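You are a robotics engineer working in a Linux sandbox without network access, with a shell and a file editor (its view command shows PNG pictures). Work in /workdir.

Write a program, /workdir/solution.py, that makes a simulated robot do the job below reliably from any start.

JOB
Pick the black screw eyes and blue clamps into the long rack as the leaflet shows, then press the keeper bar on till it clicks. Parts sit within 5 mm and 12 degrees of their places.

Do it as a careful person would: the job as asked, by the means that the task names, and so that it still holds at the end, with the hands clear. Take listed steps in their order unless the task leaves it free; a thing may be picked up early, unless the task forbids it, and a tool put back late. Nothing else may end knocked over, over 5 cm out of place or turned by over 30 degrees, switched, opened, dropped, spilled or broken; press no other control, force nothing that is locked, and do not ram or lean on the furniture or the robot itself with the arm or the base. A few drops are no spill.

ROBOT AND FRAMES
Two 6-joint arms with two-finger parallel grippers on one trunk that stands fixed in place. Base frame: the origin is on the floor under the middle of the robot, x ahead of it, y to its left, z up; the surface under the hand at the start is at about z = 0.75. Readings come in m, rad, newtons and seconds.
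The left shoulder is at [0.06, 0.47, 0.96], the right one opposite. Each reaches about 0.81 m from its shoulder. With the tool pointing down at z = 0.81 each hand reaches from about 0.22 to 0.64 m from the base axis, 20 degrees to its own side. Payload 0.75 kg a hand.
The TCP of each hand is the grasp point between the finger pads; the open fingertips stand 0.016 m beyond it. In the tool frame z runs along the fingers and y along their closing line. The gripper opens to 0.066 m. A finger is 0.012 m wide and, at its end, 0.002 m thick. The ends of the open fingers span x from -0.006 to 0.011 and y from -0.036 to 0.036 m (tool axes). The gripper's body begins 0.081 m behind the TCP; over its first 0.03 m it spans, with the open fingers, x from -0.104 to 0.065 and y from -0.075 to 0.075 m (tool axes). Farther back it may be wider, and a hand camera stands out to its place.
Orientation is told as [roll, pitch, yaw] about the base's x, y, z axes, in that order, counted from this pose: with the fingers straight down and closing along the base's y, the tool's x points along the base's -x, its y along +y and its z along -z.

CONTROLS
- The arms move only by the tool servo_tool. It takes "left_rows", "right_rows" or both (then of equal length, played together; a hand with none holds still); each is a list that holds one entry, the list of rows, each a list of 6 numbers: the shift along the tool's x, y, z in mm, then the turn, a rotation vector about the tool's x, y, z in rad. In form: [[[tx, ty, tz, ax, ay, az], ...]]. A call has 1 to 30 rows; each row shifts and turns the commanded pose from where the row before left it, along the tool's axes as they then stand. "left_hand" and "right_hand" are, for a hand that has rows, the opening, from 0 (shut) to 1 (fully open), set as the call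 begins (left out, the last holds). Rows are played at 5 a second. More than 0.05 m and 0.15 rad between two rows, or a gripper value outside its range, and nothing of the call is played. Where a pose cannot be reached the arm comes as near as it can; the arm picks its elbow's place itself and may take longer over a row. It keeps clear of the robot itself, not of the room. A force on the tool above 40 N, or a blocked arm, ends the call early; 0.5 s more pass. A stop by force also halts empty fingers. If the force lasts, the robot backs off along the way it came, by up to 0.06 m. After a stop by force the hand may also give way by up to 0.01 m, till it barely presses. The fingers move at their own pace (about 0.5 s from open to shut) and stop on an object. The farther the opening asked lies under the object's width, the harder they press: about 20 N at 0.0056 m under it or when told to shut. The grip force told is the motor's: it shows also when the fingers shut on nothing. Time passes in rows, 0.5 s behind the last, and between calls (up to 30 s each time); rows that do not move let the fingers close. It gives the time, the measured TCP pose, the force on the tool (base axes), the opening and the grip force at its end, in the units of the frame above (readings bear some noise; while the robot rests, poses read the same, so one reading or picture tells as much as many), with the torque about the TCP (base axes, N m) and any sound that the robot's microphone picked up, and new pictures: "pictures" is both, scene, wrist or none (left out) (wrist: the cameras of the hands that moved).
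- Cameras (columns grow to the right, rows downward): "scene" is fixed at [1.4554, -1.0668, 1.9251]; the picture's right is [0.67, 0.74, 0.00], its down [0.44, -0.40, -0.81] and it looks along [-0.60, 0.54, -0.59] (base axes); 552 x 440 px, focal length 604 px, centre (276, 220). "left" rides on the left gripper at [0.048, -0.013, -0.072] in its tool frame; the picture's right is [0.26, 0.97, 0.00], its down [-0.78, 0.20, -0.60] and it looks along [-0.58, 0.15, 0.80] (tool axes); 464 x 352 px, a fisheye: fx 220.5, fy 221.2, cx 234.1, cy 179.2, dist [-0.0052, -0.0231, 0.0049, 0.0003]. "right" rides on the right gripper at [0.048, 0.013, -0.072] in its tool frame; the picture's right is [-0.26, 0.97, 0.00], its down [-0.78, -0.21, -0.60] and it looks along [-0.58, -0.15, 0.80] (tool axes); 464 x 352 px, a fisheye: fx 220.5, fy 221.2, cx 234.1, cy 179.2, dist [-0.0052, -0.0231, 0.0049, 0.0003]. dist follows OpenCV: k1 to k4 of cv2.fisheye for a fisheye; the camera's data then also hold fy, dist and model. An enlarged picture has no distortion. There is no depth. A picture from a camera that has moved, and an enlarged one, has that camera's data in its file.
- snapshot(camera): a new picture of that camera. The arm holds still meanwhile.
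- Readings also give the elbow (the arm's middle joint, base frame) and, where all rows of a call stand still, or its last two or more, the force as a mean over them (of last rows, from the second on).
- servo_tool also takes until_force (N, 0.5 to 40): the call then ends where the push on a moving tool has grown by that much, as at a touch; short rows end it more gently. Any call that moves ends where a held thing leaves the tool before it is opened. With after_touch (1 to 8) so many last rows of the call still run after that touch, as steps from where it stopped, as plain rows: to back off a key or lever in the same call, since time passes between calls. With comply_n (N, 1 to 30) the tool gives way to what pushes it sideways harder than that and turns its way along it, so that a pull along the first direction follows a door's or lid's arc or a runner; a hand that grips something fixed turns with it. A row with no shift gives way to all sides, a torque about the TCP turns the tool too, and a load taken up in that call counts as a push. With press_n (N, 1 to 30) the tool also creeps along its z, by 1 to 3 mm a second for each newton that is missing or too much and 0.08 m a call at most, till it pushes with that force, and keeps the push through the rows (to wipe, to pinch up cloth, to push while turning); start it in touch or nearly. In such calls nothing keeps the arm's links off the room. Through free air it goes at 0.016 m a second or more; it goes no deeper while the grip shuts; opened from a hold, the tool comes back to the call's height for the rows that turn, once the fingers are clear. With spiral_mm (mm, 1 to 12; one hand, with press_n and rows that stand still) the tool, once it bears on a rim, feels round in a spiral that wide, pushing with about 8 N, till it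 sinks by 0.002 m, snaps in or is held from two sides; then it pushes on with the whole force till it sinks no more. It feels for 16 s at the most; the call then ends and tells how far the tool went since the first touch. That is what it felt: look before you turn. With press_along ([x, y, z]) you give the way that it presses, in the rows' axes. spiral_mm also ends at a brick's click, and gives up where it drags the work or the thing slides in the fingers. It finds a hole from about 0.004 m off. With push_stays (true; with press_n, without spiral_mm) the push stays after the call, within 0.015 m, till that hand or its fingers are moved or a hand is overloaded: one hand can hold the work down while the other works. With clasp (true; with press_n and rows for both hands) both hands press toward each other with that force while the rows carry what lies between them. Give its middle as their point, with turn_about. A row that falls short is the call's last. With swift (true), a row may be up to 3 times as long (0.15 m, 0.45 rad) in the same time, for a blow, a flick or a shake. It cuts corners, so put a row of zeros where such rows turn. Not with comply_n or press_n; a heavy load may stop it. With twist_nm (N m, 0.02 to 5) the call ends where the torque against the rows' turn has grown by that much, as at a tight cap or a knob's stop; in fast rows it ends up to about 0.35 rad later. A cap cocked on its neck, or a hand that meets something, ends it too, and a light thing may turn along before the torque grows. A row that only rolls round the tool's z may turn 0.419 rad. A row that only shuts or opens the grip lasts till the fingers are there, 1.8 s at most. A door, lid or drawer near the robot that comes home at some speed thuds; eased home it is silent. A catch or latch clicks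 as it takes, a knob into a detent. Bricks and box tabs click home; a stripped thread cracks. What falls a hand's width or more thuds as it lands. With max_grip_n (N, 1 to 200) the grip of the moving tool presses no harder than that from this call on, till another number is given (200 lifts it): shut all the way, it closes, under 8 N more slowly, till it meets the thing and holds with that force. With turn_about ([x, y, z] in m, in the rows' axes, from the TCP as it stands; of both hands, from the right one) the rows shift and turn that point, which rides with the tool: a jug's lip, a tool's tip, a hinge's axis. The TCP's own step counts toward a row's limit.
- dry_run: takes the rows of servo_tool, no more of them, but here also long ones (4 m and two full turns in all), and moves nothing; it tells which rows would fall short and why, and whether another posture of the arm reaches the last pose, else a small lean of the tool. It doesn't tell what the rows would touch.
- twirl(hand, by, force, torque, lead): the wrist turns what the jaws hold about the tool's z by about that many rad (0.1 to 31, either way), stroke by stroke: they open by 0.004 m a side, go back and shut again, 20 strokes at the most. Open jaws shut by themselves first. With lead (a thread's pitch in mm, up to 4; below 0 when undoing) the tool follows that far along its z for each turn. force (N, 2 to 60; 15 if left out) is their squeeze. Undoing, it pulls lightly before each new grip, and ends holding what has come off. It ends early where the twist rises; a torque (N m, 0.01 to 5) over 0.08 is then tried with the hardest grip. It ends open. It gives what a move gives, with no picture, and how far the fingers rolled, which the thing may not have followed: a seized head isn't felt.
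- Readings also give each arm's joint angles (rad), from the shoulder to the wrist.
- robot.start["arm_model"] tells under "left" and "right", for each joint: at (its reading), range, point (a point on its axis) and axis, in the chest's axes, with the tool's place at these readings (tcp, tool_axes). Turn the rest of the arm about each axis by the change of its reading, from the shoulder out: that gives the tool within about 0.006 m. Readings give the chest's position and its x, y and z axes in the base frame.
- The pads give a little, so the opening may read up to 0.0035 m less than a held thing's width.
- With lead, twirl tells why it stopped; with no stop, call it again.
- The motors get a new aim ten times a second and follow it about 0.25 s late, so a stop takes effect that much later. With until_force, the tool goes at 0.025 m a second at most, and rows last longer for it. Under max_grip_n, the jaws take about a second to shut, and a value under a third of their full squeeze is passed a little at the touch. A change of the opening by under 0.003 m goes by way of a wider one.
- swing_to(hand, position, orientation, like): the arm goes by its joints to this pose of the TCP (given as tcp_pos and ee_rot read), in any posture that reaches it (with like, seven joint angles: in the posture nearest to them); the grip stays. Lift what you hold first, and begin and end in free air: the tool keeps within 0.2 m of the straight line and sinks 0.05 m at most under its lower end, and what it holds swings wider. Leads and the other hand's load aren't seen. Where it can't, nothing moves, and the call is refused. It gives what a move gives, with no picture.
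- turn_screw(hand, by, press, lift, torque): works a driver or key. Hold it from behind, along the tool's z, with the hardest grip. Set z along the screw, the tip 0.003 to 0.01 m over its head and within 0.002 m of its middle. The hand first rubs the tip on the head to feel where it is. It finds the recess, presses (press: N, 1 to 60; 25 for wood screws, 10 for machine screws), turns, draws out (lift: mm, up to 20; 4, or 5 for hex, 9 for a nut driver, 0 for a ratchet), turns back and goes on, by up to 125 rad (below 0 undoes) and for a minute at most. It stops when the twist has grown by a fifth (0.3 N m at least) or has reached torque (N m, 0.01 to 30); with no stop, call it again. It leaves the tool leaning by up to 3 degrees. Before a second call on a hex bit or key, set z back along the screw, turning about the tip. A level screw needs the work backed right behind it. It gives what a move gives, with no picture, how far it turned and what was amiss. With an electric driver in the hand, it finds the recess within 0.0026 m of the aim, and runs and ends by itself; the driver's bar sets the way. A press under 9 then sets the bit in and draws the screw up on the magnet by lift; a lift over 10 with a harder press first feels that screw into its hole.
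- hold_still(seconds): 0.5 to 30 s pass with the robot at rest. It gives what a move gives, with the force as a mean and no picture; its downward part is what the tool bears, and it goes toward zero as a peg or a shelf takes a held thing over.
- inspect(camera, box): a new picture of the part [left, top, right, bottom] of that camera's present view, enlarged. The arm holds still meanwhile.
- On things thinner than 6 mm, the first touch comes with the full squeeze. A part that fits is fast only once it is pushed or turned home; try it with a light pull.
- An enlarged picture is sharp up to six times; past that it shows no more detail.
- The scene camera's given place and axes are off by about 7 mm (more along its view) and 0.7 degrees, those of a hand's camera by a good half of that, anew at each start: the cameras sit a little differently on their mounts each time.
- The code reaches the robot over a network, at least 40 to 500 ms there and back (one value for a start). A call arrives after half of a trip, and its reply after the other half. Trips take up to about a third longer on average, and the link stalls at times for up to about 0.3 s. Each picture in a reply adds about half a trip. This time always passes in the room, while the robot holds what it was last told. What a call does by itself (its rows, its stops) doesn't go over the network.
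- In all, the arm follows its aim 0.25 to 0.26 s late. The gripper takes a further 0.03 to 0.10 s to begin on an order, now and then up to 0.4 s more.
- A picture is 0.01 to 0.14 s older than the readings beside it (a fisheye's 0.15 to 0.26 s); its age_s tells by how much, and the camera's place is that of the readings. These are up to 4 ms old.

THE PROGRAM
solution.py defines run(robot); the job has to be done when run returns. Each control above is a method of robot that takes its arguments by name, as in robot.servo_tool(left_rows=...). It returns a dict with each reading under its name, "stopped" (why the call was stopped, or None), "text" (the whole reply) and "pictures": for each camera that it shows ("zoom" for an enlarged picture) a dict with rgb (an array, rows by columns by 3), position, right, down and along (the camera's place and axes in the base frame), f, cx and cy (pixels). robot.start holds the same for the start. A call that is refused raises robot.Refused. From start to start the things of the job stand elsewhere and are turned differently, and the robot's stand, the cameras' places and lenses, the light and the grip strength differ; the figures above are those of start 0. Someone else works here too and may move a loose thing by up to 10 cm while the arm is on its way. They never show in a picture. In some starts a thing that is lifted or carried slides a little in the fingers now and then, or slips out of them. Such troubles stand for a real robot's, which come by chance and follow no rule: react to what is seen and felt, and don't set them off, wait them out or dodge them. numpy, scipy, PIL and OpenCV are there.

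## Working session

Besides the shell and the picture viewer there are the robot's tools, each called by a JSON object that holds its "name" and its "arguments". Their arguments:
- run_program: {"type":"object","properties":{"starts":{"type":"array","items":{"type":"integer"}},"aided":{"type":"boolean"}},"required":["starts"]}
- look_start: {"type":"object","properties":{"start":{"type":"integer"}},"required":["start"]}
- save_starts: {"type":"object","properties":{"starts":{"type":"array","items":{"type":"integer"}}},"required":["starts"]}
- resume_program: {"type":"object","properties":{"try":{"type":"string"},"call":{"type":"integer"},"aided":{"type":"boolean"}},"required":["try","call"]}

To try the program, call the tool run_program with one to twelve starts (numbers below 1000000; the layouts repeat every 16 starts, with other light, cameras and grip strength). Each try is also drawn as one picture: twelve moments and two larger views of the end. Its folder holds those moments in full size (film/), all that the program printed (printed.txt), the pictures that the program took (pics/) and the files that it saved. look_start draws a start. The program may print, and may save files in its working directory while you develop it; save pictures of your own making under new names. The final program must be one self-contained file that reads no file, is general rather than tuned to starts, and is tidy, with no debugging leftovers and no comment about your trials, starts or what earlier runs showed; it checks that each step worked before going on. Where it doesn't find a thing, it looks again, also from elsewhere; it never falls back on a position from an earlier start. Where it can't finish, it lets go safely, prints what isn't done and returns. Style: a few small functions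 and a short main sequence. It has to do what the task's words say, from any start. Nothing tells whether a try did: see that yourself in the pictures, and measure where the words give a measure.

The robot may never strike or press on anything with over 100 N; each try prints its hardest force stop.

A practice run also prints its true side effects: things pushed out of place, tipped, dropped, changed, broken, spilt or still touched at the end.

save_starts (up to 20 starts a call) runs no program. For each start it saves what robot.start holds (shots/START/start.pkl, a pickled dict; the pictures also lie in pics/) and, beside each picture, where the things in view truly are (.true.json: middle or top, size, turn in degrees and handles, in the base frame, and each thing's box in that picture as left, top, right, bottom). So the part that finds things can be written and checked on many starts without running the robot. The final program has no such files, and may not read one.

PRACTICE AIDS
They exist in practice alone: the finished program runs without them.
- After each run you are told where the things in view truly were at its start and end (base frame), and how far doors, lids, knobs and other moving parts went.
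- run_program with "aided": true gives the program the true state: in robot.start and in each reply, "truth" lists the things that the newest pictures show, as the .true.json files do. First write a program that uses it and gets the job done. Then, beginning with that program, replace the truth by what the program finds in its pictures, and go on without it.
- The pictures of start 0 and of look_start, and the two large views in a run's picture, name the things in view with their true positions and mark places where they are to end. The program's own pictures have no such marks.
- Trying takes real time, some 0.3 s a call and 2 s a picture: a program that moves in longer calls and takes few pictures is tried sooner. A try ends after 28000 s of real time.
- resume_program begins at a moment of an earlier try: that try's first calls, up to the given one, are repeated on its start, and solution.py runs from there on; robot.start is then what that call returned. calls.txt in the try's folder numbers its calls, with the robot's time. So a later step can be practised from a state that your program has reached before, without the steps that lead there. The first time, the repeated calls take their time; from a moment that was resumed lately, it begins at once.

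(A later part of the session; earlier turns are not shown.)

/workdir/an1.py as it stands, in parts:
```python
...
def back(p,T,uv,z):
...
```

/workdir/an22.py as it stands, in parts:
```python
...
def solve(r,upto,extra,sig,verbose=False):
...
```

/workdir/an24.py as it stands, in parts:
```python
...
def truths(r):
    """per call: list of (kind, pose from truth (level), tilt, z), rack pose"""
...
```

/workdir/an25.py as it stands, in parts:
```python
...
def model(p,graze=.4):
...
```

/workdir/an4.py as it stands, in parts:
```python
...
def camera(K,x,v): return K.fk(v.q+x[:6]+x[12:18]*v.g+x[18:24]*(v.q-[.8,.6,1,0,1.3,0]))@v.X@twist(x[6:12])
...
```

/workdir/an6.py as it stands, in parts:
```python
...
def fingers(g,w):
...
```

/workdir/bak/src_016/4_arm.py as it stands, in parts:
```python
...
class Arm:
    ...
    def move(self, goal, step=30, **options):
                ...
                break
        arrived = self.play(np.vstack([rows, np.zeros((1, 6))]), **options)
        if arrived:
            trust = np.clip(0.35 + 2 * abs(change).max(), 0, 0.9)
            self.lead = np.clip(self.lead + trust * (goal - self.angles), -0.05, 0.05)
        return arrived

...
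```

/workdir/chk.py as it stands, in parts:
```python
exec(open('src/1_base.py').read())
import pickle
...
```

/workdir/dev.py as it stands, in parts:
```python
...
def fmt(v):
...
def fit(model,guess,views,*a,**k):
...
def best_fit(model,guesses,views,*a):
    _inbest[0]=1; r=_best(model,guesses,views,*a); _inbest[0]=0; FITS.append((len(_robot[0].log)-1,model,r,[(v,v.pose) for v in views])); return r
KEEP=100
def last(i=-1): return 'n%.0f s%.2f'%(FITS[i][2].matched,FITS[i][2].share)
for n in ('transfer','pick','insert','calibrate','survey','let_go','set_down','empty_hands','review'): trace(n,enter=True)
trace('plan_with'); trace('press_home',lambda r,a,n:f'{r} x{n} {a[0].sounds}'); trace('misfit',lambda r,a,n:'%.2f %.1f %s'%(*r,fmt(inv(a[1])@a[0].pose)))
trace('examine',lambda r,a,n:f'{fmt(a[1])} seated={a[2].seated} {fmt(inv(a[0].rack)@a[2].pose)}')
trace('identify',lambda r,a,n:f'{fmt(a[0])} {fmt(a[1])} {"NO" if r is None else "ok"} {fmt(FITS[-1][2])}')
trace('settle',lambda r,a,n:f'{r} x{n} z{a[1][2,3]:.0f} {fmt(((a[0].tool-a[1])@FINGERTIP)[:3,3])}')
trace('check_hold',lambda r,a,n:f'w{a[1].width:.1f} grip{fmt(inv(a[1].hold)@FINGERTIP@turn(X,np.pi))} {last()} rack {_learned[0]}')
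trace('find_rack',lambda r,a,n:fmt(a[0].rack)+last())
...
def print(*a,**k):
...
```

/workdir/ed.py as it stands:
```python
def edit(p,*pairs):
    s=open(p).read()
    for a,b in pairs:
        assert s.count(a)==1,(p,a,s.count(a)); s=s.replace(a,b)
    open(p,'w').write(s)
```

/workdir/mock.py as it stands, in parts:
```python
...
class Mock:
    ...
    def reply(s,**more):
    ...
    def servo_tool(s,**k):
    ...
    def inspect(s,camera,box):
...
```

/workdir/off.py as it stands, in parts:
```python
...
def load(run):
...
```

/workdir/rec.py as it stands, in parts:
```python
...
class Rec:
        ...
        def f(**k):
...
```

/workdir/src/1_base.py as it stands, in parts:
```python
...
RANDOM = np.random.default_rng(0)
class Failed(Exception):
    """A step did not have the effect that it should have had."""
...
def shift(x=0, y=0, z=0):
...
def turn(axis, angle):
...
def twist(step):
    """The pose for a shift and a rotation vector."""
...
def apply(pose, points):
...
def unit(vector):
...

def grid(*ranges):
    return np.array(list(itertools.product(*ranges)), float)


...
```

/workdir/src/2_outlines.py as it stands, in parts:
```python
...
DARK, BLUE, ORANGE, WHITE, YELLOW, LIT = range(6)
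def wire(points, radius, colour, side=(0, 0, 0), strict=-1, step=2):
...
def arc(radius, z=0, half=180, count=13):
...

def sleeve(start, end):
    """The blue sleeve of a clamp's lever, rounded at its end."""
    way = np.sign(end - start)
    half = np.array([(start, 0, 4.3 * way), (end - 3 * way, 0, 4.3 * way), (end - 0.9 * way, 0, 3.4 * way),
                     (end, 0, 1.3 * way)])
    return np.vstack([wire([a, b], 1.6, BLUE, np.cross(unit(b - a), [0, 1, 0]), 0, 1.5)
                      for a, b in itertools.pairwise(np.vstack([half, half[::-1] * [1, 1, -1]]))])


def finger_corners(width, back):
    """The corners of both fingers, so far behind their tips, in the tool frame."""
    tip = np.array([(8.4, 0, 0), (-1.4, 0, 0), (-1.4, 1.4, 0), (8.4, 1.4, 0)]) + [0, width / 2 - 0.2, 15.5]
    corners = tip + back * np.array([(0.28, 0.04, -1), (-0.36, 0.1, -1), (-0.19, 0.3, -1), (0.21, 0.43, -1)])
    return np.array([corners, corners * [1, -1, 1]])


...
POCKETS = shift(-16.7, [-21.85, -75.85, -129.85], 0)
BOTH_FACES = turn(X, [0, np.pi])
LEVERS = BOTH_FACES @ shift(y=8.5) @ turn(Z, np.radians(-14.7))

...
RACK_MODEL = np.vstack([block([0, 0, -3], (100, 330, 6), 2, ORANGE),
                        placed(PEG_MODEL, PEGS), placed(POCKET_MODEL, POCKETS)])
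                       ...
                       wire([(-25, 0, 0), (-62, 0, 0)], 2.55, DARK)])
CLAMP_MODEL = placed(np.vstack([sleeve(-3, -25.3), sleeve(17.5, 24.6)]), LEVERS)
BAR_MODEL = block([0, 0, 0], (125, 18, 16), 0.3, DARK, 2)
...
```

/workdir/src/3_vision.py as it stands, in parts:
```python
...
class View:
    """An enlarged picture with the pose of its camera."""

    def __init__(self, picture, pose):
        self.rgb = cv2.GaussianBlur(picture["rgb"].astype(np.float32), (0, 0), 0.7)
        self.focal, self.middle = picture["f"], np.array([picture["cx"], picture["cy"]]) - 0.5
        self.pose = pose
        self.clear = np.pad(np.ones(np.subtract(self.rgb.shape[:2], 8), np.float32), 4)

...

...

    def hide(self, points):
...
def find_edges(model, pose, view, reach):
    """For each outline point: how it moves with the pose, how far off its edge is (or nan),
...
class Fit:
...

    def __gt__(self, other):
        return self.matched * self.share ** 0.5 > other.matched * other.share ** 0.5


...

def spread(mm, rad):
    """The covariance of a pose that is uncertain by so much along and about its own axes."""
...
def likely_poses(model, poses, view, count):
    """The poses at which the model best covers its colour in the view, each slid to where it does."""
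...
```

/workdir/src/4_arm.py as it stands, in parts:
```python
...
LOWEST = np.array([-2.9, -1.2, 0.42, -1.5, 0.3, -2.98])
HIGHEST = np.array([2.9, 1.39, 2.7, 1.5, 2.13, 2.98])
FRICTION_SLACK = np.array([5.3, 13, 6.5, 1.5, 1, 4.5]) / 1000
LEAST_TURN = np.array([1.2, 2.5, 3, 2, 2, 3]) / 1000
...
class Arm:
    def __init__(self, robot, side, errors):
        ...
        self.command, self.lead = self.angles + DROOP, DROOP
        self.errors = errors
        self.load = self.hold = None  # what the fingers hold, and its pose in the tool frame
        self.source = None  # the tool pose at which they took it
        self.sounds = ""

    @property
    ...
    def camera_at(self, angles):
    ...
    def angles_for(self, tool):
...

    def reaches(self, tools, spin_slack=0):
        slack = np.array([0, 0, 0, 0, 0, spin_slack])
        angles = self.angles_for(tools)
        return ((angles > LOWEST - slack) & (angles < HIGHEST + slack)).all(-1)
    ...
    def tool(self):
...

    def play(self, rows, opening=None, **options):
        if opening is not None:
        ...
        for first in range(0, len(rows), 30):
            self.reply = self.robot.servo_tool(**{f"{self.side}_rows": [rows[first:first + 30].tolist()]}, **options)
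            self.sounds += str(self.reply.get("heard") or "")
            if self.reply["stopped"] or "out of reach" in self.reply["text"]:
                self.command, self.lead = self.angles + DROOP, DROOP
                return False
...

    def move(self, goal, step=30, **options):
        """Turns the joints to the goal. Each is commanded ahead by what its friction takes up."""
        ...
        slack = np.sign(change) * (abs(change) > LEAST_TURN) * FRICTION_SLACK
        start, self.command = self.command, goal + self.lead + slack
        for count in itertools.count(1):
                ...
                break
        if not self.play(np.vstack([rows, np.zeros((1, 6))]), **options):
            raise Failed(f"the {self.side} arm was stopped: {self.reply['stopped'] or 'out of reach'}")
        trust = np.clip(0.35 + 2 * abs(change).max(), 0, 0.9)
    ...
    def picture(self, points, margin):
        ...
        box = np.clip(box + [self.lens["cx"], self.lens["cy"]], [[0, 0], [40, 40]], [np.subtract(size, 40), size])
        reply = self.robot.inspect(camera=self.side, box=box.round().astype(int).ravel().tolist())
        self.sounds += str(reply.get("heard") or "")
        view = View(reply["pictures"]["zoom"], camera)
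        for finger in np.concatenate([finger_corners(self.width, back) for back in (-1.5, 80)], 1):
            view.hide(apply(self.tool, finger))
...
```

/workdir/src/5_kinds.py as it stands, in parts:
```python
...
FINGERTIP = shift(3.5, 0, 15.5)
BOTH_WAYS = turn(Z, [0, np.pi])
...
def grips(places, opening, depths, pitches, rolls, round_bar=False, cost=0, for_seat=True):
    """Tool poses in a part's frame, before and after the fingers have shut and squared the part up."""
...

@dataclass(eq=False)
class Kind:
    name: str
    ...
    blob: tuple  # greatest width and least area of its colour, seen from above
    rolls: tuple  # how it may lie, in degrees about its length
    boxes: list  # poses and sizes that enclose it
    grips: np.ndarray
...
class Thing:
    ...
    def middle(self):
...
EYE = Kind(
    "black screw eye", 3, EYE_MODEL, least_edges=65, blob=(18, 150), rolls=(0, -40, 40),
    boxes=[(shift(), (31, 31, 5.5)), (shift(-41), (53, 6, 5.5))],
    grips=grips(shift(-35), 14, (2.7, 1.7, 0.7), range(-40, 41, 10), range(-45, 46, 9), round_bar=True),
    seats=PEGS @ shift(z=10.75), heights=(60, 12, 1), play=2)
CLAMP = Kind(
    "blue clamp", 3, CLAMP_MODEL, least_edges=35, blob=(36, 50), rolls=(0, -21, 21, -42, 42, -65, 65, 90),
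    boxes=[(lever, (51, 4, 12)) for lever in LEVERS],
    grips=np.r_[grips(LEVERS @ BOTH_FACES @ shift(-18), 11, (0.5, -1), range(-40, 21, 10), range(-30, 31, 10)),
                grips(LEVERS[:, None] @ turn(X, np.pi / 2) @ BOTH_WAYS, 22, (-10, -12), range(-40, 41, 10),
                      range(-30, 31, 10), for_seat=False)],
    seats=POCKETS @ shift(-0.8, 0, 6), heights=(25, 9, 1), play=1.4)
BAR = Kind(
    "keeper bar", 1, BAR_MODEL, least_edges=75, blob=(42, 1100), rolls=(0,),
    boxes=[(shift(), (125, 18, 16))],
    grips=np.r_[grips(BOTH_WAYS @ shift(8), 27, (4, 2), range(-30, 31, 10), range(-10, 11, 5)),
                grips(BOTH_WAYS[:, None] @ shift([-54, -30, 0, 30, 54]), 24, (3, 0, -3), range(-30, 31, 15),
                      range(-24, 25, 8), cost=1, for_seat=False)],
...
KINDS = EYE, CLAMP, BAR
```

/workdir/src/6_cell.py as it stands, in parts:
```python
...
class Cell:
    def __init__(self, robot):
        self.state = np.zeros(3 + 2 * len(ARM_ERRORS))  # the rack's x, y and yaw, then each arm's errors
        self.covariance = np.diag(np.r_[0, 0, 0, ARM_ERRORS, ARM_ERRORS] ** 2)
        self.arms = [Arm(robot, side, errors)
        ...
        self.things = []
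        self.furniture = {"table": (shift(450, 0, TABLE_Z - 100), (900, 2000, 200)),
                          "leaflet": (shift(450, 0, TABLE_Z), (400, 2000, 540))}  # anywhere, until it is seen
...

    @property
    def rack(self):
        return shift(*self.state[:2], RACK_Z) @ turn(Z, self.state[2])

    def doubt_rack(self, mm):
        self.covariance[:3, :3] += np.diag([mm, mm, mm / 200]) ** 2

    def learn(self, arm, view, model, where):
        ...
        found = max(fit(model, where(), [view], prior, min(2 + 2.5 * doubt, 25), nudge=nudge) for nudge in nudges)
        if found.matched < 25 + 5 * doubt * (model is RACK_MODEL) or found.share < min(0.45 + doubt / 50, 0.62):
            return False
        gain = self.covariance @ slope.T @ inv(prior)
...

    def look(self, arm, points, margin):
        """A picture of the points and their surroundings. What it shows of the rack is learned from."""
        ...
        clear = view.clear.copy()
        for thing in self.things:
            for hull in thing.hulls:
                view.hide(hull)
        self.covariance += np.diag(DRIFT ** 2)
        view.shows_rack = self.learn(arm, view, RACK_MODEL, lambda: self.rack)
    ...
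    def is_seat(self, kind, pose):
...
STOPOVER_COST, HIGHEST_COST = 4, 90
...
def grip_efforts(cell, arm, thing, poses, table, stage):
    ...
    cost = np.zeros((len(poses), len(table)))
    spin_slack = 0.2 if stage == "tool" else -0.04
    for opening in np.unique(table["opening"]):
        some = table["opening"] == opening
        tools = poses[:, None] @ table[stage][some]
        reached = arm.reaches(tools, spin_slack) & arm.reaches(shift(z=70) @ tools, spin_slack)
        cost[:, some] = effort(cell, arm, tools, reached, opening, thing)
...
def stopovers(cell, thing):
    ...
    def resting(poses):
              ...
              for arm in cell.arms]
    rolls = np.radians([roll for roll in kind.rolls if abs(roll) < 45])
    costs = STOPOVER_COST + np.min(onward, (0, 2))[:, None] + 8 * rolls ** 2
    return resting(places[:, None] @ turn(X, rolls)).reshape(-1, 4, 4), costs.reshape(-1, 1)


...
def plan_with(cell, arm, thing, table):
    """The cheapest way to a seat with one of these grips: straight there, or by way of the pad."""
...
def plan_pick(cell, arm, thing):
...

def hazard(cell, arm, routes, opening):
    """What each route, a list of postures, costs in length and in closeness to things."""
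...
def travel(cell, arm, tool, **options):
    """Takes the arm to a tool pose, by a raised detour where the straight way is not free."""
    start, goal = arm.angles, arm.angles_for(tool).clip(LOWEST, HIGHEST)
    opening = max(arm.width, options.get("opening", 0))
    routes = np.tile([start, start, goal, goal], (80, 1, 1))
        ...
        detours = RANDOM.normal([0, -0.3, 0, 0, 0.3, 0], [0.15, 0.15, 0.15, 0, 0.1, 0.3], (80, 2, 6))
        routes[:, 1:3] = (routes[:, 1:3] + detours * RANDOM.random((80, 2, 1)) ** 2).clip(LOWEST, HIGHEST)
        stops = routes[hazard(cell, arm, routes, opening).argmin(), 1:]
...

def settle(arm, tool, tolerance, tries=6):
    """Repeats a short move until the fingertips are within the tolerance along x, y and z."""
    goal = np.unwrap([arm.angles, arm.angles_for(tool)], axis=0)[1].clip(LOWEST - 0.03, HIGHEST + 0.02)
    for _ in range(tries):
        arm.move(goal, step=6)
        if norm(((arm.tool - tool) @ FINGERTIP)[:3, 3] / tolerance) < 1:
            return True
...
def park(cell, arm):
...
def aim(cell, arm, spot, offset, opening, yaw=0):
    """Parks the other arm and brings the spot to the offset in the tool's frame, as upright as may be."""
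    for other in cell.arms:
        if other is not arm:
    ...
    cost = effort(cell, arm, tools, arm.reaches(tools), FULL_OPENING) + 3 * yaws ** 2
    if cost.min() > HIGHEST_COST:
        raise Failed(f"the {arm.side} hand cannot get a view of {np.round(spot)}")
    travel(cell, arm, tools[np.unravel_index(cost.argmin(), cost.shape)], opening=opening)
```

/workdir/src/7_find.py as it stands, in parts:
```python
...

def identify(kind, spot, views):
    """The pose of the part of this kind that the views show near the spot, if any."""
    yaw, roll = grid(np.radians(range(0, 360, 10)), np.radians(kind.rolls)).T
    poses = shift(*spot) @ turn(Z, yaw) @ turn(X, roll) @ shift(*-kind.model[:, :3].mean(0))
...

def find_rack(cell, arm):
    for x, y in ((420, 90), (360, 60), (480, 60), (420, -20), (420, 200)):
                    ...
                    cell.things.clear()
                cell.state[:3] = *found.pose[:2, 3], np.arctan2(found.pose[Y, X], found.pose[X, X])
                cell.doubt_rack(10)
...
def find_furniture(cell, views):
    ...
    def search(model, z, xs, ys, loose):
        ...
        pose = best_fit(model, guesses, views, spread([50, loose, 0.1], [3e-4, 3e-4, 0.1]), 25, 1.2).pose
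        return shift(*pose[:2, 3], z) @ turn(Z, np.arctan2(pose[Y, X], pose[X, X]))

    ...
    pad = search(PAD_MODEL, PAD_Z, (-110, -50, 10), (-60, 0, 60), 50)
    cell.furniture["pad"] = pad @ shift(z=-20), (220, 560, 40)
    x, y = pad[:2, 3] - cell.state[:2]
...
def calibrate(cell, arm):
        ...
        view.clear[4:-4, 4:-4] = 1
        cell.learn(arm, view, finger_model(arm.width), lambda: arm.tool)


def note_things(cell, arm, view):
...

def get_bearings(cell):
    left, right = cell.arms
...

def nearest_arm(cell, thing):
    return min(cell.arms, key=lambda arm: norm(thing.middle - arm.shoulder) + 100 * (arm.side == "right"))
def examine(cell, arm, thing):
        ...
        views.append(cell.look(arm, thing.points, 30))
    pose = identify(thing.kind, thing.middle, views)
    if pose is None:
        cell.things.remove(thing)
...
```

```bash
cd /workdir && cat > tmp/e.py <<'EOF'
from ed import edit
s=open('src/2_outlines.py').read()
a=s.index('def sleeve'); b=s.index('def finger_corners')
edit('src/2_outlines.py',(s[a:b],'''def sleeve(start, end):
    """The blue sleeve of a clamp's lever. Seen steeply, its sides mirror the ground and only its top shows."""
    way, angles = np.sign(end - start), np.radians([90, 60, 30, 0, 0, -30, -60, -90])
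    normals = np.c_[way * np.cos(angles), 0 * angles, np.sin(angles)]
    tip = np.repeat([(end - 3 * way, 0, 1.3), (end - 3 * way, 0, -1.3)], 4, 0) + 3 * normals
    rows = [wire(point + grid([0], (-0.75, 0.75), [0]), 1.8, BLUE, normal, 0.965, 0.5)
            for point, normal in zip(tip, normals)]
    for a, b in itertools.pairwise(np.vstack([(start, 0, 4.3), tip, (start, 0, -4.3)])):
        side = np.cross(unit(b - a), [0, way, 0])
        rows.append(wire([a, b], 1.8, BLUE, side, -0.1 if side[Z] > 0.1 else 0.4, 1.5))
    return np.vstack(rows)


'''),
('''BOTH_FACES = turn(X, [0, np.pi])
LEVERS = BOTH_FACES @ shift(y=8.5) @ turn(Z, np.radians(-14.7))''','''LEVERS = shift(y=[8.4, -8.4]) @ turn(Z, [-0.26, 0.26])'''),
('sleeve(-3, -25.3)','sleeve(-3, -24.8)'))
edit('src/1_base.py',('''def grid(''','''def heading(pose):
    return np.arctan2(pose[Y, X], pose[X, X])


def grid('''))
edit('src/3_vision.py',('''def spread(''','''def plainer(plain, free):
    """The fit with less freedom, unless the other one is clearly better."""
    return free if free.matched > 1.15 * plain.matched + 2 and free.share > plain.share else plain


def spread('''),
('''    """An enlarged picture with the pose of its camera."""

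    def __init__(self, picture, pose):''','''    """An enlarged picture with the pose of its camera and the joint angles of its arm."""

    def __init__(self, picture, pose, angles=None):'''),
('        self.pose = pose\n','        self.pose, self.angles, self.shows_rack = pose, angles, False\n'))
edit('src/4_arm.py',
('FRICTION_SLACK = ','LEEWAY = np.array([0.1, 0.022, 0.12, 0.1, 0.06, 0.06])  # from these limits to the joints\' ends\nSPIN = np.eye(6)[5]\nFRICTION_SLACK = '),
('''        self.source = None  # the tool pose at which they took it
        self.sounds = ""
''','''        self.source = None  # the pose in which it lay
        self.clicked = False
'''),
('''    def reaches(self, tools, spin_slack=0):
        slack = np.array([0, 0, 0, 0, 0, spin_slack])
''','''    def reaches(self, tools, slack=0):
'''),
('''    def play(self''','''    def listen(self, reply):
        self.clicked |= any(sound in str(reply.get("heard")) for sound in ("snap", "click"))
        return reply

    def play(self'''),
('''            self.reply = self.robot.servo_tool(**{f"{self.side}_rows": [rows[first:first + 30].tolist()]}, **options)
            self.sounds += str(self.reply.get("heard") or "")
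            if self.reply["stopped"] or "out of reach" in self.reply["text"]:
''','''            options[f"{self.side}_rows"] = [rows[first:first + 30].tolist()]
            self.reply = self.listen(self.robot.servo_tool(**options))
            if self.reply["stopped"] or "out of reach" in self.reply["text"] or "press_n" in options:
'''),
('def move(self, goal, step=30, **options):','def move(self, goal, step=30, touching=False, **options):'),
('start, self.command = self.command, goal + self.lead + slack','start, self.command = self.command, np.clip(goal + self.lead + slack, LOWEST - LEEWAY, HIGHEST + LEEWAY)'),
('''        if not self.play(np.vstack([rows, np.zeros((1, 6))]), **options):
''','''        arrived = self.play(np.vstack([rows, np.zeros((1, 6))]), **options)
        if touching:
            return
        if not arrived:
'''),
('''        reply = self.robot.inspect(camera=self.side, box=box.round().astype(int).ravel().tolist())
        self.sounds += str(reply.get("heard") or "")
        view = View(reply["pictures"]["zoom"], camera)
''','''        reply = self.listen(self.robot.inspect(camera=self.side, box=box.round().astype(int).ravel().tolist()))
        view = View(reply["pictures"]["zoom"], camera, self.angles)
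'''))
edit('src/5_kinds.py',
('''@dataclass(eq=False)
class Kind:''','''def rolled(degrees, keel=0):
    """Attitudes of a part that is rolled about its lower edge, which runs at the angle keel to its length."""
    return turn(X, np.radians(degrees)) @ turn(Z, -keel * np.sign(degrees))


@dataclass(eq=False)
class Kind:'''),
('    rolls: tuple  # how it may lie, in degrees about its length\n','    lies: np.ndarray  # the attitudes in which it may lie\n'),
('rolls=(0, -40, 40)','lies=rolled([0, -40, 40])'),
('''blob=(36, 50), rolls=(0, -21, 21, -42, 42, -65, 65, 90),
''','''blob=(36, 50),
    lies=rolled([0, -21, 21, -42, 42, -65, 65, 90], keel=0.26),
'''),
('rolls=(0,)','lies=rolled([0])'),
('LEVERS @ BOTH_FACES @ shift(-18), 11, (0.5, -1)','LEVERS @ shift(-18), 11, (-0.3, -1.5)'),
('''grips(LEVERS[:, None] @ turn(X, np.pi / 2) @ BOTH_WAYS, 22, (-10, -12), range(-40, 41, 10),
                      range(-30, 31, 10), for_seat=False)]''','''grips(LEVERS @ rolled([90, -90]) @ BOTH_WAYS[:, None], 22, (-10, -12), range(-40, 41, 10),
                      range(-30, 31, 10), for_seat=False)]'''),
('heights=(25, 9, 1), play=1.4','heights=(25, 8, 0.5), play=1.7'))
edit('src/6_cell.py',
('TABLE_Z - 100), (900','TABLE_Z - 101), (900'),
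('''        if found.matched < 25 + 5 * doubt * (model is RACK_MODEL) or found.share < min(0.45 + doubt / 50, 0.62):
''','''        if (found.matched < 25 + 5 * doubt * (model is RACK_MODEL)
                or found.share < 0.45 + min(doubt / 50, 15 / found.matched)):
'''),
('''        for thing in self.things:
            for hull in thing.hulls:
                view.hide(hull)
        self.covariance +=''','''        self.hide_things(view)
        self.covariance +='''),
('''    def look(self''','''    def hide_things(self, view, but=None):
        for thing in self.things:
            for hull in thing.hulls if thing is not but else []:
                view.hide(hull)

    def look(self'''),
('''    spin_slack = 0.2 if stage == "tool" else -0.04
''','''    slack = SPIN * (0.2 if stage == "tool" else -0.04)
'''),
('arm.reaches(tools, spin_slack) & arm.reaches(shift(z=70) @ tools, spin_slack)','arm.reaches(tools, slack) & arm.reaches(shift(z=70) @ tools, slack)'),
('''    rolls = np.radians([roll for roll in kind.rolls if abs(roll) < 45])
    costs = STOPOVER_COST + np.min(onward, (0, 2))[:, None] + 8 * rolls ** 2
    return resting(places[:, None] @ turn(X, rolls)).reshape(-1, 4, 4), costs.reshape(-1, 1)
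''','''    lies = kind.lies[kind.lies[:, Z, Z] > 0.7]  # let go like this, it falls flat
    costs = STOPOVER_COST + np.min(onward, (0, 2))[:, None] + 17 * (1 - lies[:, Z, Z])
    return resting(places[:, None] @ lies).reshape(-1, 4, 4), costs.reshape(-1, 1)
'''),
('''def hazard(''','''NODS = np.array([twist([0, 0, 0, x, y, 0]) for x, y in sorted(grid(*[np.linspace(-0.18, 0.18, 13)] * 2), key=norm)])


def posture(arm, tool):
    """The joint angles for a tool pose, leant about the fingertips as little as it takes to reach it."""
    tools = tool @ FINGERTIP @ NODS @ inv(FINGERTIP)
    reached = arm.reaches(tools, LEEWAY / 2 + SPIN)
    if not reached.any():
        raise Failed(f"the {arm.side} hand does not reach {tool[:3, 3].round()}")
    return arm.angles_for(tools[reached.argmax()])


def within_limits(angles):
    return angles.clip(LOWEST - LEEWAY / 2, HIGHEST + LEEWAY / 2)


def hazard('''),
('arm.angles_for(tool).clip(LOWEST, HIGHEST)\n','within_limits(posture(arm, tool))\n'),
('''        routes[:, 1:3] = (routes[:, 1:3] + detours * RANDOM.random((80, 2, 1)) ** 2).clip(LOWEST, HIGHEST)''',
'''        routes[:, 1:3] = within_limits(routes[:, 1:3] + detours * RANDOM.random((80, 2, 1)) ** 2)'''),
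('''def settle(arm, tool, tolerance, tries=6):
    """Repeats a short move until the fingertips are within the tolerance along x, y and z."""
    goal = np.unwrap([arm.angles, arm.angles_for(tool)], axis=0)[1].clip(LOWEST - 0.03, HIGHEST + 0.02)
    for _ in range(tries):
        arm.move(goal, step=6)
''','''def creep(arm, tool, touching=False):
    arm.move(within_limits(np.unwrap([arm.angles, posture(arm, tool)], axis=0)[1]), 6, touching)


def settle(arm, tool, tolerance, tries=6):
    """Repeats a short move until the fingertips are within the tolerance along x, y and z."""
    for _ in range(tries):
        creep(arm, tool)
'''),
('''as upright as may be."""
''','''as upright as may be,
    and so that the camera sees it from another side than it does now."""
'''),
('''    if cost.min() > HIGHEST_COST:
        raise Failed(f"the {arm.side} hand cannot''','''    cost += np.maximum(7 - norm(((tools - arm.tool) @ arm.mount)[..., :3, 3], axis=-1) / 10, 0) ** 2
    if cost.min() > HIGHEST_COST:
        raise Failed(f"the {arm.side} hand cannot'''))
s=open('src/7_find.py').read()
edit('src/7_find.py',
(s[s.index('    yaw, roll = grid(np.radians(range(0, 360, 10))'):s.index('def find_rack')],
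'''    middle = shift(*kind.model[:, :3].mean(0))
    poses = np.vstack(shift(*spot) @ turn(Z, np.radians(range(0, 360, 10))) @ kind.lies[:, None] @ inv(middle))
    guesses = [pose for view in views for pose in likely_poses(kind.model, poses, view, 5)]
    rough = best_fit(kind.model, guesses, views, spread(8, 0.15), 7)
    guesses = [shift(*(pose @ middle)[:3, 3]) @ turn(Z, heading(pose)) @ inv(middle) for pose in (rough.pose, *guesses)]
    level = best_fit(kind.model, guesses, views, spread(8, [0.002, 0.002, 0.15]), 7)
    found = plainer(level, best_fit(kind.model, [rough.pose, level.pose], views, spread(8, 0.15), 3))
    return found.pose if found.matched > kind.least_edges and found.share > 0.5 else None


'''),
('np.arctan2(found.pose[Y, X], found.pose[X, X])','heading(found.pose)'),
('turn(Z, np.arctan2(pose[Y, X], pose[X, X]))','turn(Z, heading(pose))'),
('pad @ shift(z=-20)','pad @ shift(z=-21)'),
('''lambda: arm.tool)
''','''lambda: arm.tool)
    arm.calibrated = True
'''),
(s[s.index('def get_bearings'):s.index('def nearest_arm')],'''def take_stock(cell):
    """Finds the rack and the loose parts anew, and what else has not been measured yet."""
    left, right = cell.arms
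    cell.things = [thing for thing in cell.things if thing.seated]
    find_rack(cell, left)
    if "pad" not in cell.furniture:
        find_furniture(cell, [view for _, view in overview(cell)])
    for arm in (right, left):
        if not arm.calibrated:
            calibrate(cell, arm)
    survey(cell)


'''),
('''    pose = identify(thing.kind, thing.middle, views)
''','''    for view in views:
        view.pose = arm.camera_at(view.angles)
        cell.hide_things(view, but=thing)
    pose = identify(thing.kind, thing.middle, views)
'''))
edit('src/4_arm.py',('        self.errors = errors\n','        self.errors, self.calibrated = errors, False\n'))
EOF
PYTHONPATH=. python tmp/e.py && cat > src/8_job.py <<'EOF'


# ---------------------------------------------------------------- the job

LEAST_WIDTH = 0.7  # fingers that shut further hold nothing
CLEAR_Z = 860  # a tool at this height is clear of the pegs


def check_hold(cell, arm, also=np.zeros((0, 3))):
    """Measures how the part sits in the fingers. Tells whether both it and the rack were seen."""
    thing = arm.load
    if arm.width < LEAST_WIDTH:
        raise Failed(f"the {thing.kind.name} is not in the fingers")
    thing.pose = arm.tool @ arm.hold
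    cell.doubt_rack(1)
    view = cell.look(arm, np.vstack([thing.points, also]), 25)
    cell.hide_things(view, but=thing)
    swings = arm.tool @ FINGERTIP @ turn(Y, np.linspace(-0.6, 0.6, 7)) @ inv(FINGERTIP) @ arm.hold
    found = plainer(fit(thing.kind.model, thing.pose, [view], spread([3, 1, 1], [0.002, 0.002, 0.02]), 5),
                    best_fit(thing.kind.model, swings, [view], spread([5, 2, 3], 0.1), 7))
    if found.share < 0.45:
        return False
    thing.pose, arm.hold = found.pose, inv(arm.tool) @ found.pose
    return view.shows_rack


def pick(cell, arm, thing, grip):
    travel(cell, arm, thing.pose @ grip["tool"] @ shift(z=-50), opening=grip["opening"])
    settle(arm, thing.pose @ grip["tool"] @ shift(z=-24), (3, 3, 6))
    view = cell.look(arm, thing.points, 25)
    found = fit(thing.kind.model, thing.pose, [view], spread([3, 3, 0.3], [0.002, 0.002, 0.03]), 5)
    if found.share < 0.4:
        raise Failed(f"a {thing.kind.name} has moved")
    thing.pose = arm.source = found.pose
    settle(arm, thing.pose @ grip["tool"] @ shift(z=-15), (1.5, 1.5, 4))
    settle(arm, thing.pose @ grip["tool"], (3, 3, 1.2), 4)
    arm.play(np.zeros((4, 6)), opening=0)
    arm.load, arm.hold = thing, inv(grip["shut"])
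    creep(arm, shift(z=55) @ arm.tool)
    check_hold(cell, arm)


def misfit(thing, target):
    """How far the thing is from the target at most, sideways, and how high above it at least."""
    offsets = thing.points - apply(target, thing.kind.model[:, :3])
    return norm(offsets[:, :2], axis=1).max(), offsets[:, Z].min()


def insert(cell, arm, seat):
    """Lowers the held part into a seat, given in the rack's frame."""
    thing = arm.load
    free, over, inside = thing.kind.heights

    def tool_at(height):
        return shift(z=height) @ cell.rack @ seat @ inv(arm.hold)

    arm.clicked = False
    travel(cell, arm, tool_at(free + 10))
    if not check_hold(cell, arm, apply(cell.rack @ seat, thing.kind.model[:, :3])):
        raise Failed(f"the {thing.kind.name} and its seat are not both in sight")
    settle(arm, tool_at(free), (2, 2, 6))
    for _ in range(8):
        settle(arm, tool_at(over), (1, 1, 3))
        creep(arm, tool_at(inside), touching=True)
        check_hold(cell, arm)
        sideways, height = misfit(thing, cell.rack @ seat)
        if arm.clicked or sideways < thing.kind.play and height < inside + 2.2:
            return
    raise Failed(f"the {thing.kind.name} does not go into its seat")


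def press_home(arm):
    """Pushes the held bar down, harder each time, until it clicks."""
    for force in (4, 10, 18):
        if not arm.clicked:
            arm.play(np.zeros((8, 6)), press_n=force, press_along=(-arm.tool[Z, :3]).tolist())
    return arm.clicked


def set_down(cell, arm, pose):
    travel(cell, arm, shift(z=50) @ pose @ inv(arm.hold))
    check_hold(cell, arm)
    settle(arm, shift(z=12) @ pose @ inv(arm.hold), (4, 4, 2))
    creep(arm, shift(z=1.5) @ pose @ inv(arm.hold), touching=True)
    arm.load.pose = pose


def let_go(arm):
    """Stops pushing, opens the fingers a little and draws them back."""
    arm.load = arm.hold = None
    arm.move(arm.angles, touching=True)
    arm.play(np.zeros((4, 6)), opening=arm.width + 6.5)
    creep(arm, arm.tool @ shift(z=-45))


def transfer(cell, thing):
    """Takes a loose part to its seat, or to a place on the pad from which it gets there more easily."""
    arm = nearest_arm(cell, thing)
    examine(cell, arm, thing)
    if thing.seated:
        return
    plan = min(plan_pick(cell, arm, thing) for arm in cell.arms)
    if plan.arm is not arm:
        arm = plan.arm
        examine(cell, arm, thing)
        plan = plan_pick(cell, arm, thing)
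    if plan.cost > HIGHEST_COST:
        raise Failed(f"there is no safe grip on a {thing.kind.name}")
    pick(cell, arm, thing, plan.grip)
    plan.grip["shut"], plan.grip["cost"] = inv(arm.hold), 0
    plan = plan_with(cell, arm, thing, np.array([plan.grip]))
    if plan.cost > HIGHEST_COST:
        raise Failed(f"the {thing.kind.name} sits askew in the fingers")
    if cell.is_seat(thing.kind, plan.target):
        insert(cell, arm, inv(cell.rack) @ plan.target)
        thing.seated = thing.kind is BAR and press_home(arm)
    else:
        set_down(cell, arm, plan.target)
    let_go(arm)
    if not thing.seated:
        examine(cell, arm, thing)


def free_hands(cell):
    """Raises the hands and puts what one still holds back where it came from."""
    for arm in cell.arms:
        creep(arm, shift(z=max(CLEAR_Z - arm.tool[Z, 3], 0)) @ arm.tool)
        if arm.load and arm.width > LEAST_WIDTH:
            set_down(cell, arm, arm.source)
        if arm.load:
            let_go(arm)


def advance(cell):
    """Does the next step in the leaflet's order. Before the bar, it looks once more at the parts in the rack."""
    if not cell.missing(EYE) and not cell.missing(CLAMP):
        for thing in [thing for thing in cell.things if thing.seated]:
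            examine(cell, nearest_arm(cell, thing), thing)
    kind = next(filter(cell.missing, KINDS))
    loose = cell.loose(kind)
    if not loose:
        raise Failed(f"no loose {kind.name} is in sight")
    transfer(cell, loose[cell.setbacks % len(loose)])


def withdraw(cell):
    for arm in cell.arms:
        park(cell, arm)


def attempt(cell, *steps):
    """Runs the steps and counts the setbacks in a row."""
    try:
        for step in steps:
            step(cell)
        cell.setbacks = 0
    except (Failed, cell.robot.Refused) as trouble:
        print(f"Setback: {trouble}.")
        cell.setbacks += 1


def run(robot):
    cell = Cell(robot)
    attempt(cell, take_stock)
    for _ in range(40):
        if cell.missing(BAR) and cell.setbacks < 6:
            attempt(cell, *[free_hands, take_stock] * bool(cell.setbacks), advance)
    attempt(cell, free_hands, withdraw)
    missing = [f"{cell.missing(kind)} x {kind.name}" for kind in KINDS if cell.missing(kind)]
    print(f"Not done: {', '.join(missing)}." if missing else "The rack is filled and the keeper bar is on.")
EOF
python - <<'EOF'
from ed import edit
edit('src/6_cell.py',('''    def __init__(self, robot):
''','''    def __init__(self, robot):
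        self.robot = robot
'''))
edit('dev.py',("'empty_hands','review')","'free_hands')"),("{a[0].sounds}",""),
("KEEP=100","""_plainer=plainer; _pl=['']
def plainer(a,b):
    r=_plainer(a,b); _pl[0]='%s n%.0f/%.0f s%.2f/%.2f'%('plain' if r is a else 'FREE',a.matched,b.matched,a.share,b.share); _pl[1:]=[r]; return r
KEEP=100"""),
("""{"NO" if r is None else "ok"} {fmt(FITS[-1][2])}""","""{"NO" if r is None else "ok"} {fmt(_pl[1].pose)} {_pl[0]}"""),
("turn(X,np.pi))} {last()} rack","turn(X,np.pi))} {_pl[0]} rack"))
EOF
cat > an28.py <<'EOF'
__name__='x'; exec(open('an24.py').read())
import re
_p=plainer; PL=[0]
def plainer(a,b):
    r=_p(a,b); PL[0]=r,'%s n%.0f/%.0f s%.2f/%.2f'%('plain' if r is a else 'FREE ',a.matched,b.matched,a.share,b.share); return r
for r in sys.argv[1:]:
    TR=truths(r); cs=calls(r); L=open(f'runs/{r}/out.txt').read().splitlines(); log=_c[r][0]
    class R: start=log[0][2]
    cell=Cell(R); ok=[]
    for a,b in itertools.pairwise(L):
        if 'examine' in b and 'identify' in a:
            c=int(a[1:a.index(']')]); kind=[k for k in KINDS if k.name.endswith(a.split()[2])][0]; spot=np.array(re.findall(r'\[([^\]]*)\]',a)[1].split(),float)
            if c not in cs: continue
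            vs=[getview(r,k) for k in(cs[cs.index(c)-1],c)]; cell.state[:]=vs[1].d['state']; arm=cell.arms[vs[1].d['side']=='right']
            cell.things=[Thing([k for k in KINDS if k.name==n][0],T) for n,T,h in vs[1].d['things']]; me=min(cell.things,key=lambda t:norm(t.middle-spot))
            for v in vs: v.pose=arm.camera_at(v.d['angles']); cell.hide_things(v,me)
            p=identify(kind,spot,vs); f,txt=PL[0]; T,rk=TR[c]; k,P,tilt=min([t for t in T+TR[c-1][0] if t[0] is kind],key=lambda t:norm((t[1]-f.pose)[:3,3]))
            est=np.degrees(np.arccos(min(1,f.pose[2,2])))
            if p is not None and tilt<=1 and est<1 and abs(f.pose[2,3]-P[2,3])<1.6 and f.share>.6: ok.append(f.pose[2,3]-P[2,3]); continue
            print(r[-1],c,kind.name[-5:],'ok' if p is not None else 'NO',txt,'base %.0f'%norm((vs[0].pose-vs[1].pose)[:3,3]),'z %.1f/%.0f tilt %.0f/%d'%(Thing(kind,f.pose).middle[2],P[2,3],est,tilt),cell.is_seat(kind,f.pose))
    print(r,len(ok),np.round(ok,1))
EOF
export OMP_NUM_THREADS=1; python an28.py 019_start3 > tmp/o3 & python an28.py 019_start8 019_start1; wait; cat tmp/o3
```

```text
8 167 w eye ok plain n198/202 s0.79/0.81 base 76 z 765.7/764 tilt 0/0 False
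8 202 clamp ok plain n104/117 s0.79/0.82 base 57 z 769.3/767 tilt 0/0 False
8 268 clamp ok plain n107/122 s0.72/0.96 base 57 z 776.7/777 tilt 0/8 False
8 272 clamp ok plain n105/119 s0.70/0.97 base 65 z 776.9/777 tilt 0/8 False
8 418 clamp ok plain n107/120 s0.72/0.96 base 55 z 776.8/777 tilt 0/7 False
8 459 clamp ok plain n111/114 s0.76/0.77 base 34 z 768.7/767 tilt 0/0 False
019_start8 18 [-0.3  0.9 -0.3  0.6  1.   1.4  0.5  0.6  0.1 -1.2  0.9  0.8 -0.4  0.3  0.6  0.8  1.1  0.8]
1 78 w eye ok plain n143/160 s0.57/0.64 base 59 z 763.5/764 tilt 0/0 False
1 108 w eye ok FREE  n157/197 s0.63/0.79 base 59 z 761.4/760 tilt 10/10 False
1 130 w eye ok plain n143/146 s0.57/0.58 base 58 z 778.6/778 tilt 0/0 True
1 134 w eye ok plain n145/164 s0.58/0.66 base 61 z 751.6/759 tilt 0/9 False
1 160 clamp ok plain n117/121 s0.82/0.83 base 54 z 768.7/767 tilt 0/0 False
1 396 w eye ok plain n161/160 s0.64/0.64 base 53 z 779.9/778 tilt 0/0 True
019_start1 12 [ 1.5  1.5  0.5  0.6 -0.3 -0.1  0.8  0.6 -0.7  1.   0.2  0.7]
3 83 w eye ok FREE  n130/163 s0.52/0.65 base 56 z 759.9/764 tilt 17/17 False
3 109 w eye ok plain n150/156 s0.60/0.62 base 58 z 763.1/764 tilt 0/0 False
3 115 w eye NO plain n110/113 s0.44/0.45 base 74 z 766.6/764 tilt 0/0 False
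3 177 w eye ok plain n140/143 s0.56/0.57 base 56 z 763.1/764 tilt 0/0 False
3 183 w eye ok plain n134/135 s0.53/0.54 base 73 z 763.3/764 tilt 0/0 False
3 245 w eye ok plain n176/179 s0.70/0.71 base 31 z 766.4/764 tilt 0/0 False
3 249 w eye ok plain n151/167 s0.60/0.67 base 35 z 762.2/764 tilt 0/0 False
3 282 clamp NO FREE  n23/70 s0.19/0.40 base 57 z 763.4/752 tilt 88/90 False
3 316 clamp ok plain n123/112 s0.85/0.85 base 54 z 764.5/767 tilt 0/0 False
3 338 clamp ok plain n81/84 s0.55/0.68 base 32 z 771.6/773 tilt 0/0 True
3 342 clamp ok FREE  n33/99 s0.23/0.54 base 58 z 759.2/752 tilt 89/90 False
3 443 clamp ok plain n98/113 s0.66/0.74 base 61 z 765.1/767 tilt 0/0 False
3 461 clamp ok plain n122/124 s0.82/0.84 base 56 z 763.7/767 tilt 0/0 False
3 465 clamp ok plain n116/117 s0.83/0.82 base 59 z 765.0/767 tilt 0/0 False
3 513 clamp NO FREE  n42/70 s0.36/0.49 base 37 z 771.4/773 tilt 3/0 True
3 519 clamp ok plain n119/118 s0.85/0.83 base 27 z 771.2/773 tilt 0/0 True
3 564 clamp ok plain n124/116 s0.87/0.82 base 29 z 770.5/773 tilt 0/0 False
3 622 clamp ok FREE  n30/95 s0.23/0.52 base 57 z 760.7/752 tilt 89/90 False
3 659 clamp NO FREE  n24/87 s0.17/0.45 base 53 z 763.1/752 tilt 88/90 False
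3 688 clamp NO FREE  n29/80 s0.22/0.44 base 51 z 763.1/752 tilt 88/90 False
019_start3 13 [ 1.1  0.6  0.5  0.8  1.6  0.8  0.4  0.9 -0.4 -0.3 -0.6  0.4 -0.6]
```

```bash
cd /workdir && python - <<'EOF'
from ed import edit
s=open('src/7_find.py').read()
edit('src/7_find.py',(s[s.index('def identify'):s.index('def find_rack')],'''def fit_in_turn(model, guess, views, covariance):
    """Fits one view after the other, as the poses of their cameras agree only to a millimetre."""
    total = Fit(guess, covariance, 0, 0)
    for view in views:
        found = fit(model, total.pose, [view], total.covariance + spread(1, 0.001), 7)
        total = Fit(found.pose, found.covariance, total.matched + found.matched, total.share + found.share / len(views))
    return total


def identify(kind, spot, views):
    """The pose of the part of this kind that the views show near the spot, if any."""
    middle = shift(*kind.model[:, :3].mean(0))
    poses = np.vstack(shift(*spot) @ turn(Z, np.radians(range(0, 360, 10))) @ kind.lies[:, None] @ inv(middle))
    level, free = [], []
    for order in itertools.permutations(views):
        for guess in likely_poses(kind.model, poses, order[0], 5):
            flat = shift(*(guess @ middle)[:3, 3]) @ turn(Z, heading(guess)) @ inv(middle)
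            level.append(fit_in_turn(kind.model, flat, order, spread(8, [0.002, 0.002, 0.15])))
            free += [fit_in_turn(kind.model, pose, order, spread(8, 0.15)) for pose in (guess, level[-1].pose)]
    found = plainer(max(level), max(free))
    return found.pose if found.matched > kind.least_edges and found.share > 0.5 else None


'''))
edit('src/3_vision.py',('''    def __gt__(self, other):
        return self.matched * self.share ** 0.5 > other.matched * other.share ** 0.5
''','''    @property
    def merit(self):
        return self.matched * self.share ** 0.5

    def __gt__(self, other):
        return self.merit > other.merit
'''),('free.matched > 1.15 * plain.matched + 2 and free.share > plain.share','free.merit > 1.15 * plain.merit and free.share > plain.share'))
edit('an28.py',("a.share,b.share); return r","a.share,b.share)+' ratio %.2f ftilt %.0f'%(b.merit/a.merit,np.degrees(np.arccos(min(1,b.pose[2,2])))); RAT.append((b.merit/a.merit,np.degrees(np.arccos(min(1,b.pose[2,2]))))); return r"),("PL=[0]","PL=[0]; RAT=[]"),("ok.append(f.pose[2,3]-P[2,3])","ok.append((f.pose[2,3]-P[2,3],*RAT[-1]))"),("np.round(ok,1))","np.round(ok,2).T)"))
EOF
export OMP_NUM_THREADS=1; python an28.py 019_start3 > tmp/o3 & time python an28.py 019_start8 019_start1; wait; cat tmp/o3
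```

```text
8 167 w eye ok plain n204/206 s0.81/0.82 ratio 1.02 ftilt 1 base 76 z 766.0/764 tilt 0/0 False
8 268 clamp ok FREE  n101/138 s0.68/0.97 ratio 1.63 ftilt 7 base 57 z 774.7/777 tilt 7/8 False
8 272 clamp ok FREE  n109/143 s0.73/0.97 ratio 1.51 ftilt 7 base 65 z 775.4/777 tilt 7/8 False
8 418 clamp ok FREE  n108/138 s0.73/0.96 ratio 1.48 ftilt 7 base 55 z 775.5/777 tilt 7/7 False
019_start8 20 [[-1.31  1.04 -1.08  0.88  0.81  0.44  0.66  0.21 -0.75 -0.4  -1.33 -0.07 -0.17  1.12  0.19  0.28  0.24  0.33  0.18  0.33]
 [ 1.06  1.07  1.02  1.05  1.04  1.    1.06  1.09  1.03  1.    1.02  1.02  0.98  0.99  1.06  1.03  1.02  1.    1.05  0.98]
 [ 2.48  2.33  5.79  3.44  5.61  1.97  2.06  2.89  0.69  1.35  1.21  0.69  1.14  3.14  2.7   1.61  2.1   1.12  3.28  0.66]]
1 104 w eye ok plain n167/170 s0.67/0.68 ratio 1.03 ftilt 4 base 72 z 780.1/778 tilt 0/0 False
1 108 w eye ok FREE  n152/203 s0.61/0.81 ratio 1.54 ftilt 10 base 59 z 762.3/760 tilt 10/10 False
1 130 w eye ok plain n156/156 s0.62/0.62 ratio 1.00 ftilt 3 base 58 z 779.6/778 tilt 0/0 True
1 134 w eye ok FREE  n146/183 s0.58/0.73 ratio 1.40 ftilt 9 base 61 z 756.0/759 tilt 9/9 False
1 400 w eye ok plain n155/156 s0.62/0.62 ratio 1.01 ftilt 4 base 59 z 779.7/778 tilt 0/0 True
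019_start1 13 [[ 0.75  1.43 -0.21  1.02 -0.37 -0.6  -0.53  1.56  1.51 -0.26 -0.29 -0.41 -0.21]
 [ 1.01  1.03  0.99  1.06  1.04  1.01  1.    1.03  1.    1.03  1.02  1.17  0.88]
 [ 1.74  4.48  0.73  2.77  1.73  1.28  0.69  2.39  4.97  1.34  2.83  0.62  1.68]]
3 83 w eye ok FREE  n136/163 s0.54/0.65 ratio 1.32 ftilt 15 base 56 z 759.3/764 tilt 15/17 False
3 172 w eye ok plain n167/168 s0.67/0.67 ratio 1.01 ftilt 3 base 56 z 779.6/778 tilt 0/0 True
3 249 w eye ok plain n190/192 s0.76/0.76 ratio 1.01 ftilt 1 base 35 z 765.9/764 tilt 0/0 False
3 278 w eye ok plain n161/163 s0.64/0.65 ratio 1.02 ftilt 2 base 56 z 780.1/778 tilt 0/0 False
3 282 clamp ok FREE  n36/97 s0.27/0.53 ratio 3.80 ftilt 89 base 57 z 758.5/752 tilt 89/90 False
3 316 clamp ok plain n129/126 s0.85/0.82 ratio 0.96 ftilt 2 base 54 z 765.0/767 tilt 0/0 False
3 342 clamp ok FREE  n37/101 s0.28/0.55 ratio 3.85 ftilt 89 base 58 z 758.0/752 tilt 89/90 False
3 443 clamp ok plain n119/122 s0.80/0.81 ratio 1.03 ftilt 2 base 61 z 764.6/767 tilt 0/0 False
3 461 clamp ok plain n126/129 s0.84/0.84 ratio 1.02 ftilt 1 base 56 z 764.8/767 tilt 0/0 False
3 465 clamp ok plain n116/120 s0.83/0.81 ratio 1.02 ftilt 1 base 59 z 764.9/767 tilt 0/0 False
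3 622 clamp ok FREE  n33/97 s0.26/0.54 ratio 4.17 ftilt 89 base 57 z 758.6/752 tilt 89/90 False
3 659 clamp ok FREE  n32/102 s0.23/0.54 ratio 4.96 ftilt 89 base 53 z 758.3/752 tilt 89/90 False
3 688 clamp ok FREE  n34/99 s0.25/0.55 ratio 4.34 ftilt 89 base 51 z 758.7/752 tilt 89/90 False
019_start3 20 [[ 1.33 -0.2   1.27  1.45 -0.4   0.69  1.46  0.51  1.06 -0.49 -0.38 -0.54 -0.55 -0.12 -0.53 -0.02 -0.49 -0.36  0.   -0.47]
 [ 1.09  1.01  1.03  1.03  1.02  1.04  1.03  1.02  1.02  1.01  0.98  1.1   0.95  1.01  1.05  1.09  1.11  1.1   1.08  0.99]
 [ 2.25  0.53  3.05  1.54  0.48  3.05  3.18  1.92  0.13  4.    1.24  2.56  0.48  1.08  0.35  2.5   1.98  2.41  3.11  1.42]]
real	0m46.224s
user	1m13.813s
sys	0m0.712s
```

```bash
cd /workdir && cat > an29.py <<'EOF'
exec(open('vw.py').read())
def model(p): return np.vstack([wire([(-p[0], -p[1], 0), *arc(p[2], 0, 124, 28), (-p[0], p[1], 0)], p[3], DARK),wire([(-25, 0, 0), (-31, 0, 0)], p[3], DARK),wire([(-32, 0, 0), (-62, 0, 0)], p[4], DARK)])
ALL=[(r,c,getview(r,c),P) for r,c,P in pickle.load(open('tmp/flateye.pkl','rb'))]
for name in '831':
    S=[list(s) for s in ALL if s[0][-1]==name and s[2].shows_rack][:30]
    for s in S: s[3]=shift(z=-.25)@s[3]
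    p=np.array([22,.6,12.85,2.75,2.55])
    def score(p,refit=False):
        m=model(p); t=n=0
        for s in S:
            e=find_edges(m,s[3],s[2],1.5); n+=len(e); e=e[np.isfinite(e[:,6])]; J=e[:,[0,1,5]]; x=np.zeros(3)
            for _ in range(4): w=1/(1+((e[:,6]-J@x)/.3)**2); x=np.linalg.solve(J.T*w@J+np.diag([.1,.1,10]),J.T*w@e[:,6])
            t+=(1/(1+((e[:,6]-J@x)/.35)**2)).sum()
            if refit: s[3]=s[3]@twist([x[0],x[1],0,0,0,x[2]])
        return t/n
    print(name,len(S),'%.3f'%score(p,1),end=' -> ')
    for d in(.3,.2,.15,.1,.05,.05):
        score(p,1); b=score(p)
        for i in range(5):
            for sg in(1,-1):
                q=p.copy(); q[i]+=sg*d
                if (s:=score(q))>b: b,p=s,q; break
    print('%.3f'%b,p)
EOF
OMP_NUM_THREADS=1 python an29.py
```

```text
8 18 0.584 -> 0.617 [21.85  0.75 12.95  2.8   2.2 ]
3 24 0.526 -> 0.588 [22.15  0.75 13.    2.9   2.4 ]
1 24 0.528 -> 0.593 [22.25  0.45 12.95  2.9   2.25]
```

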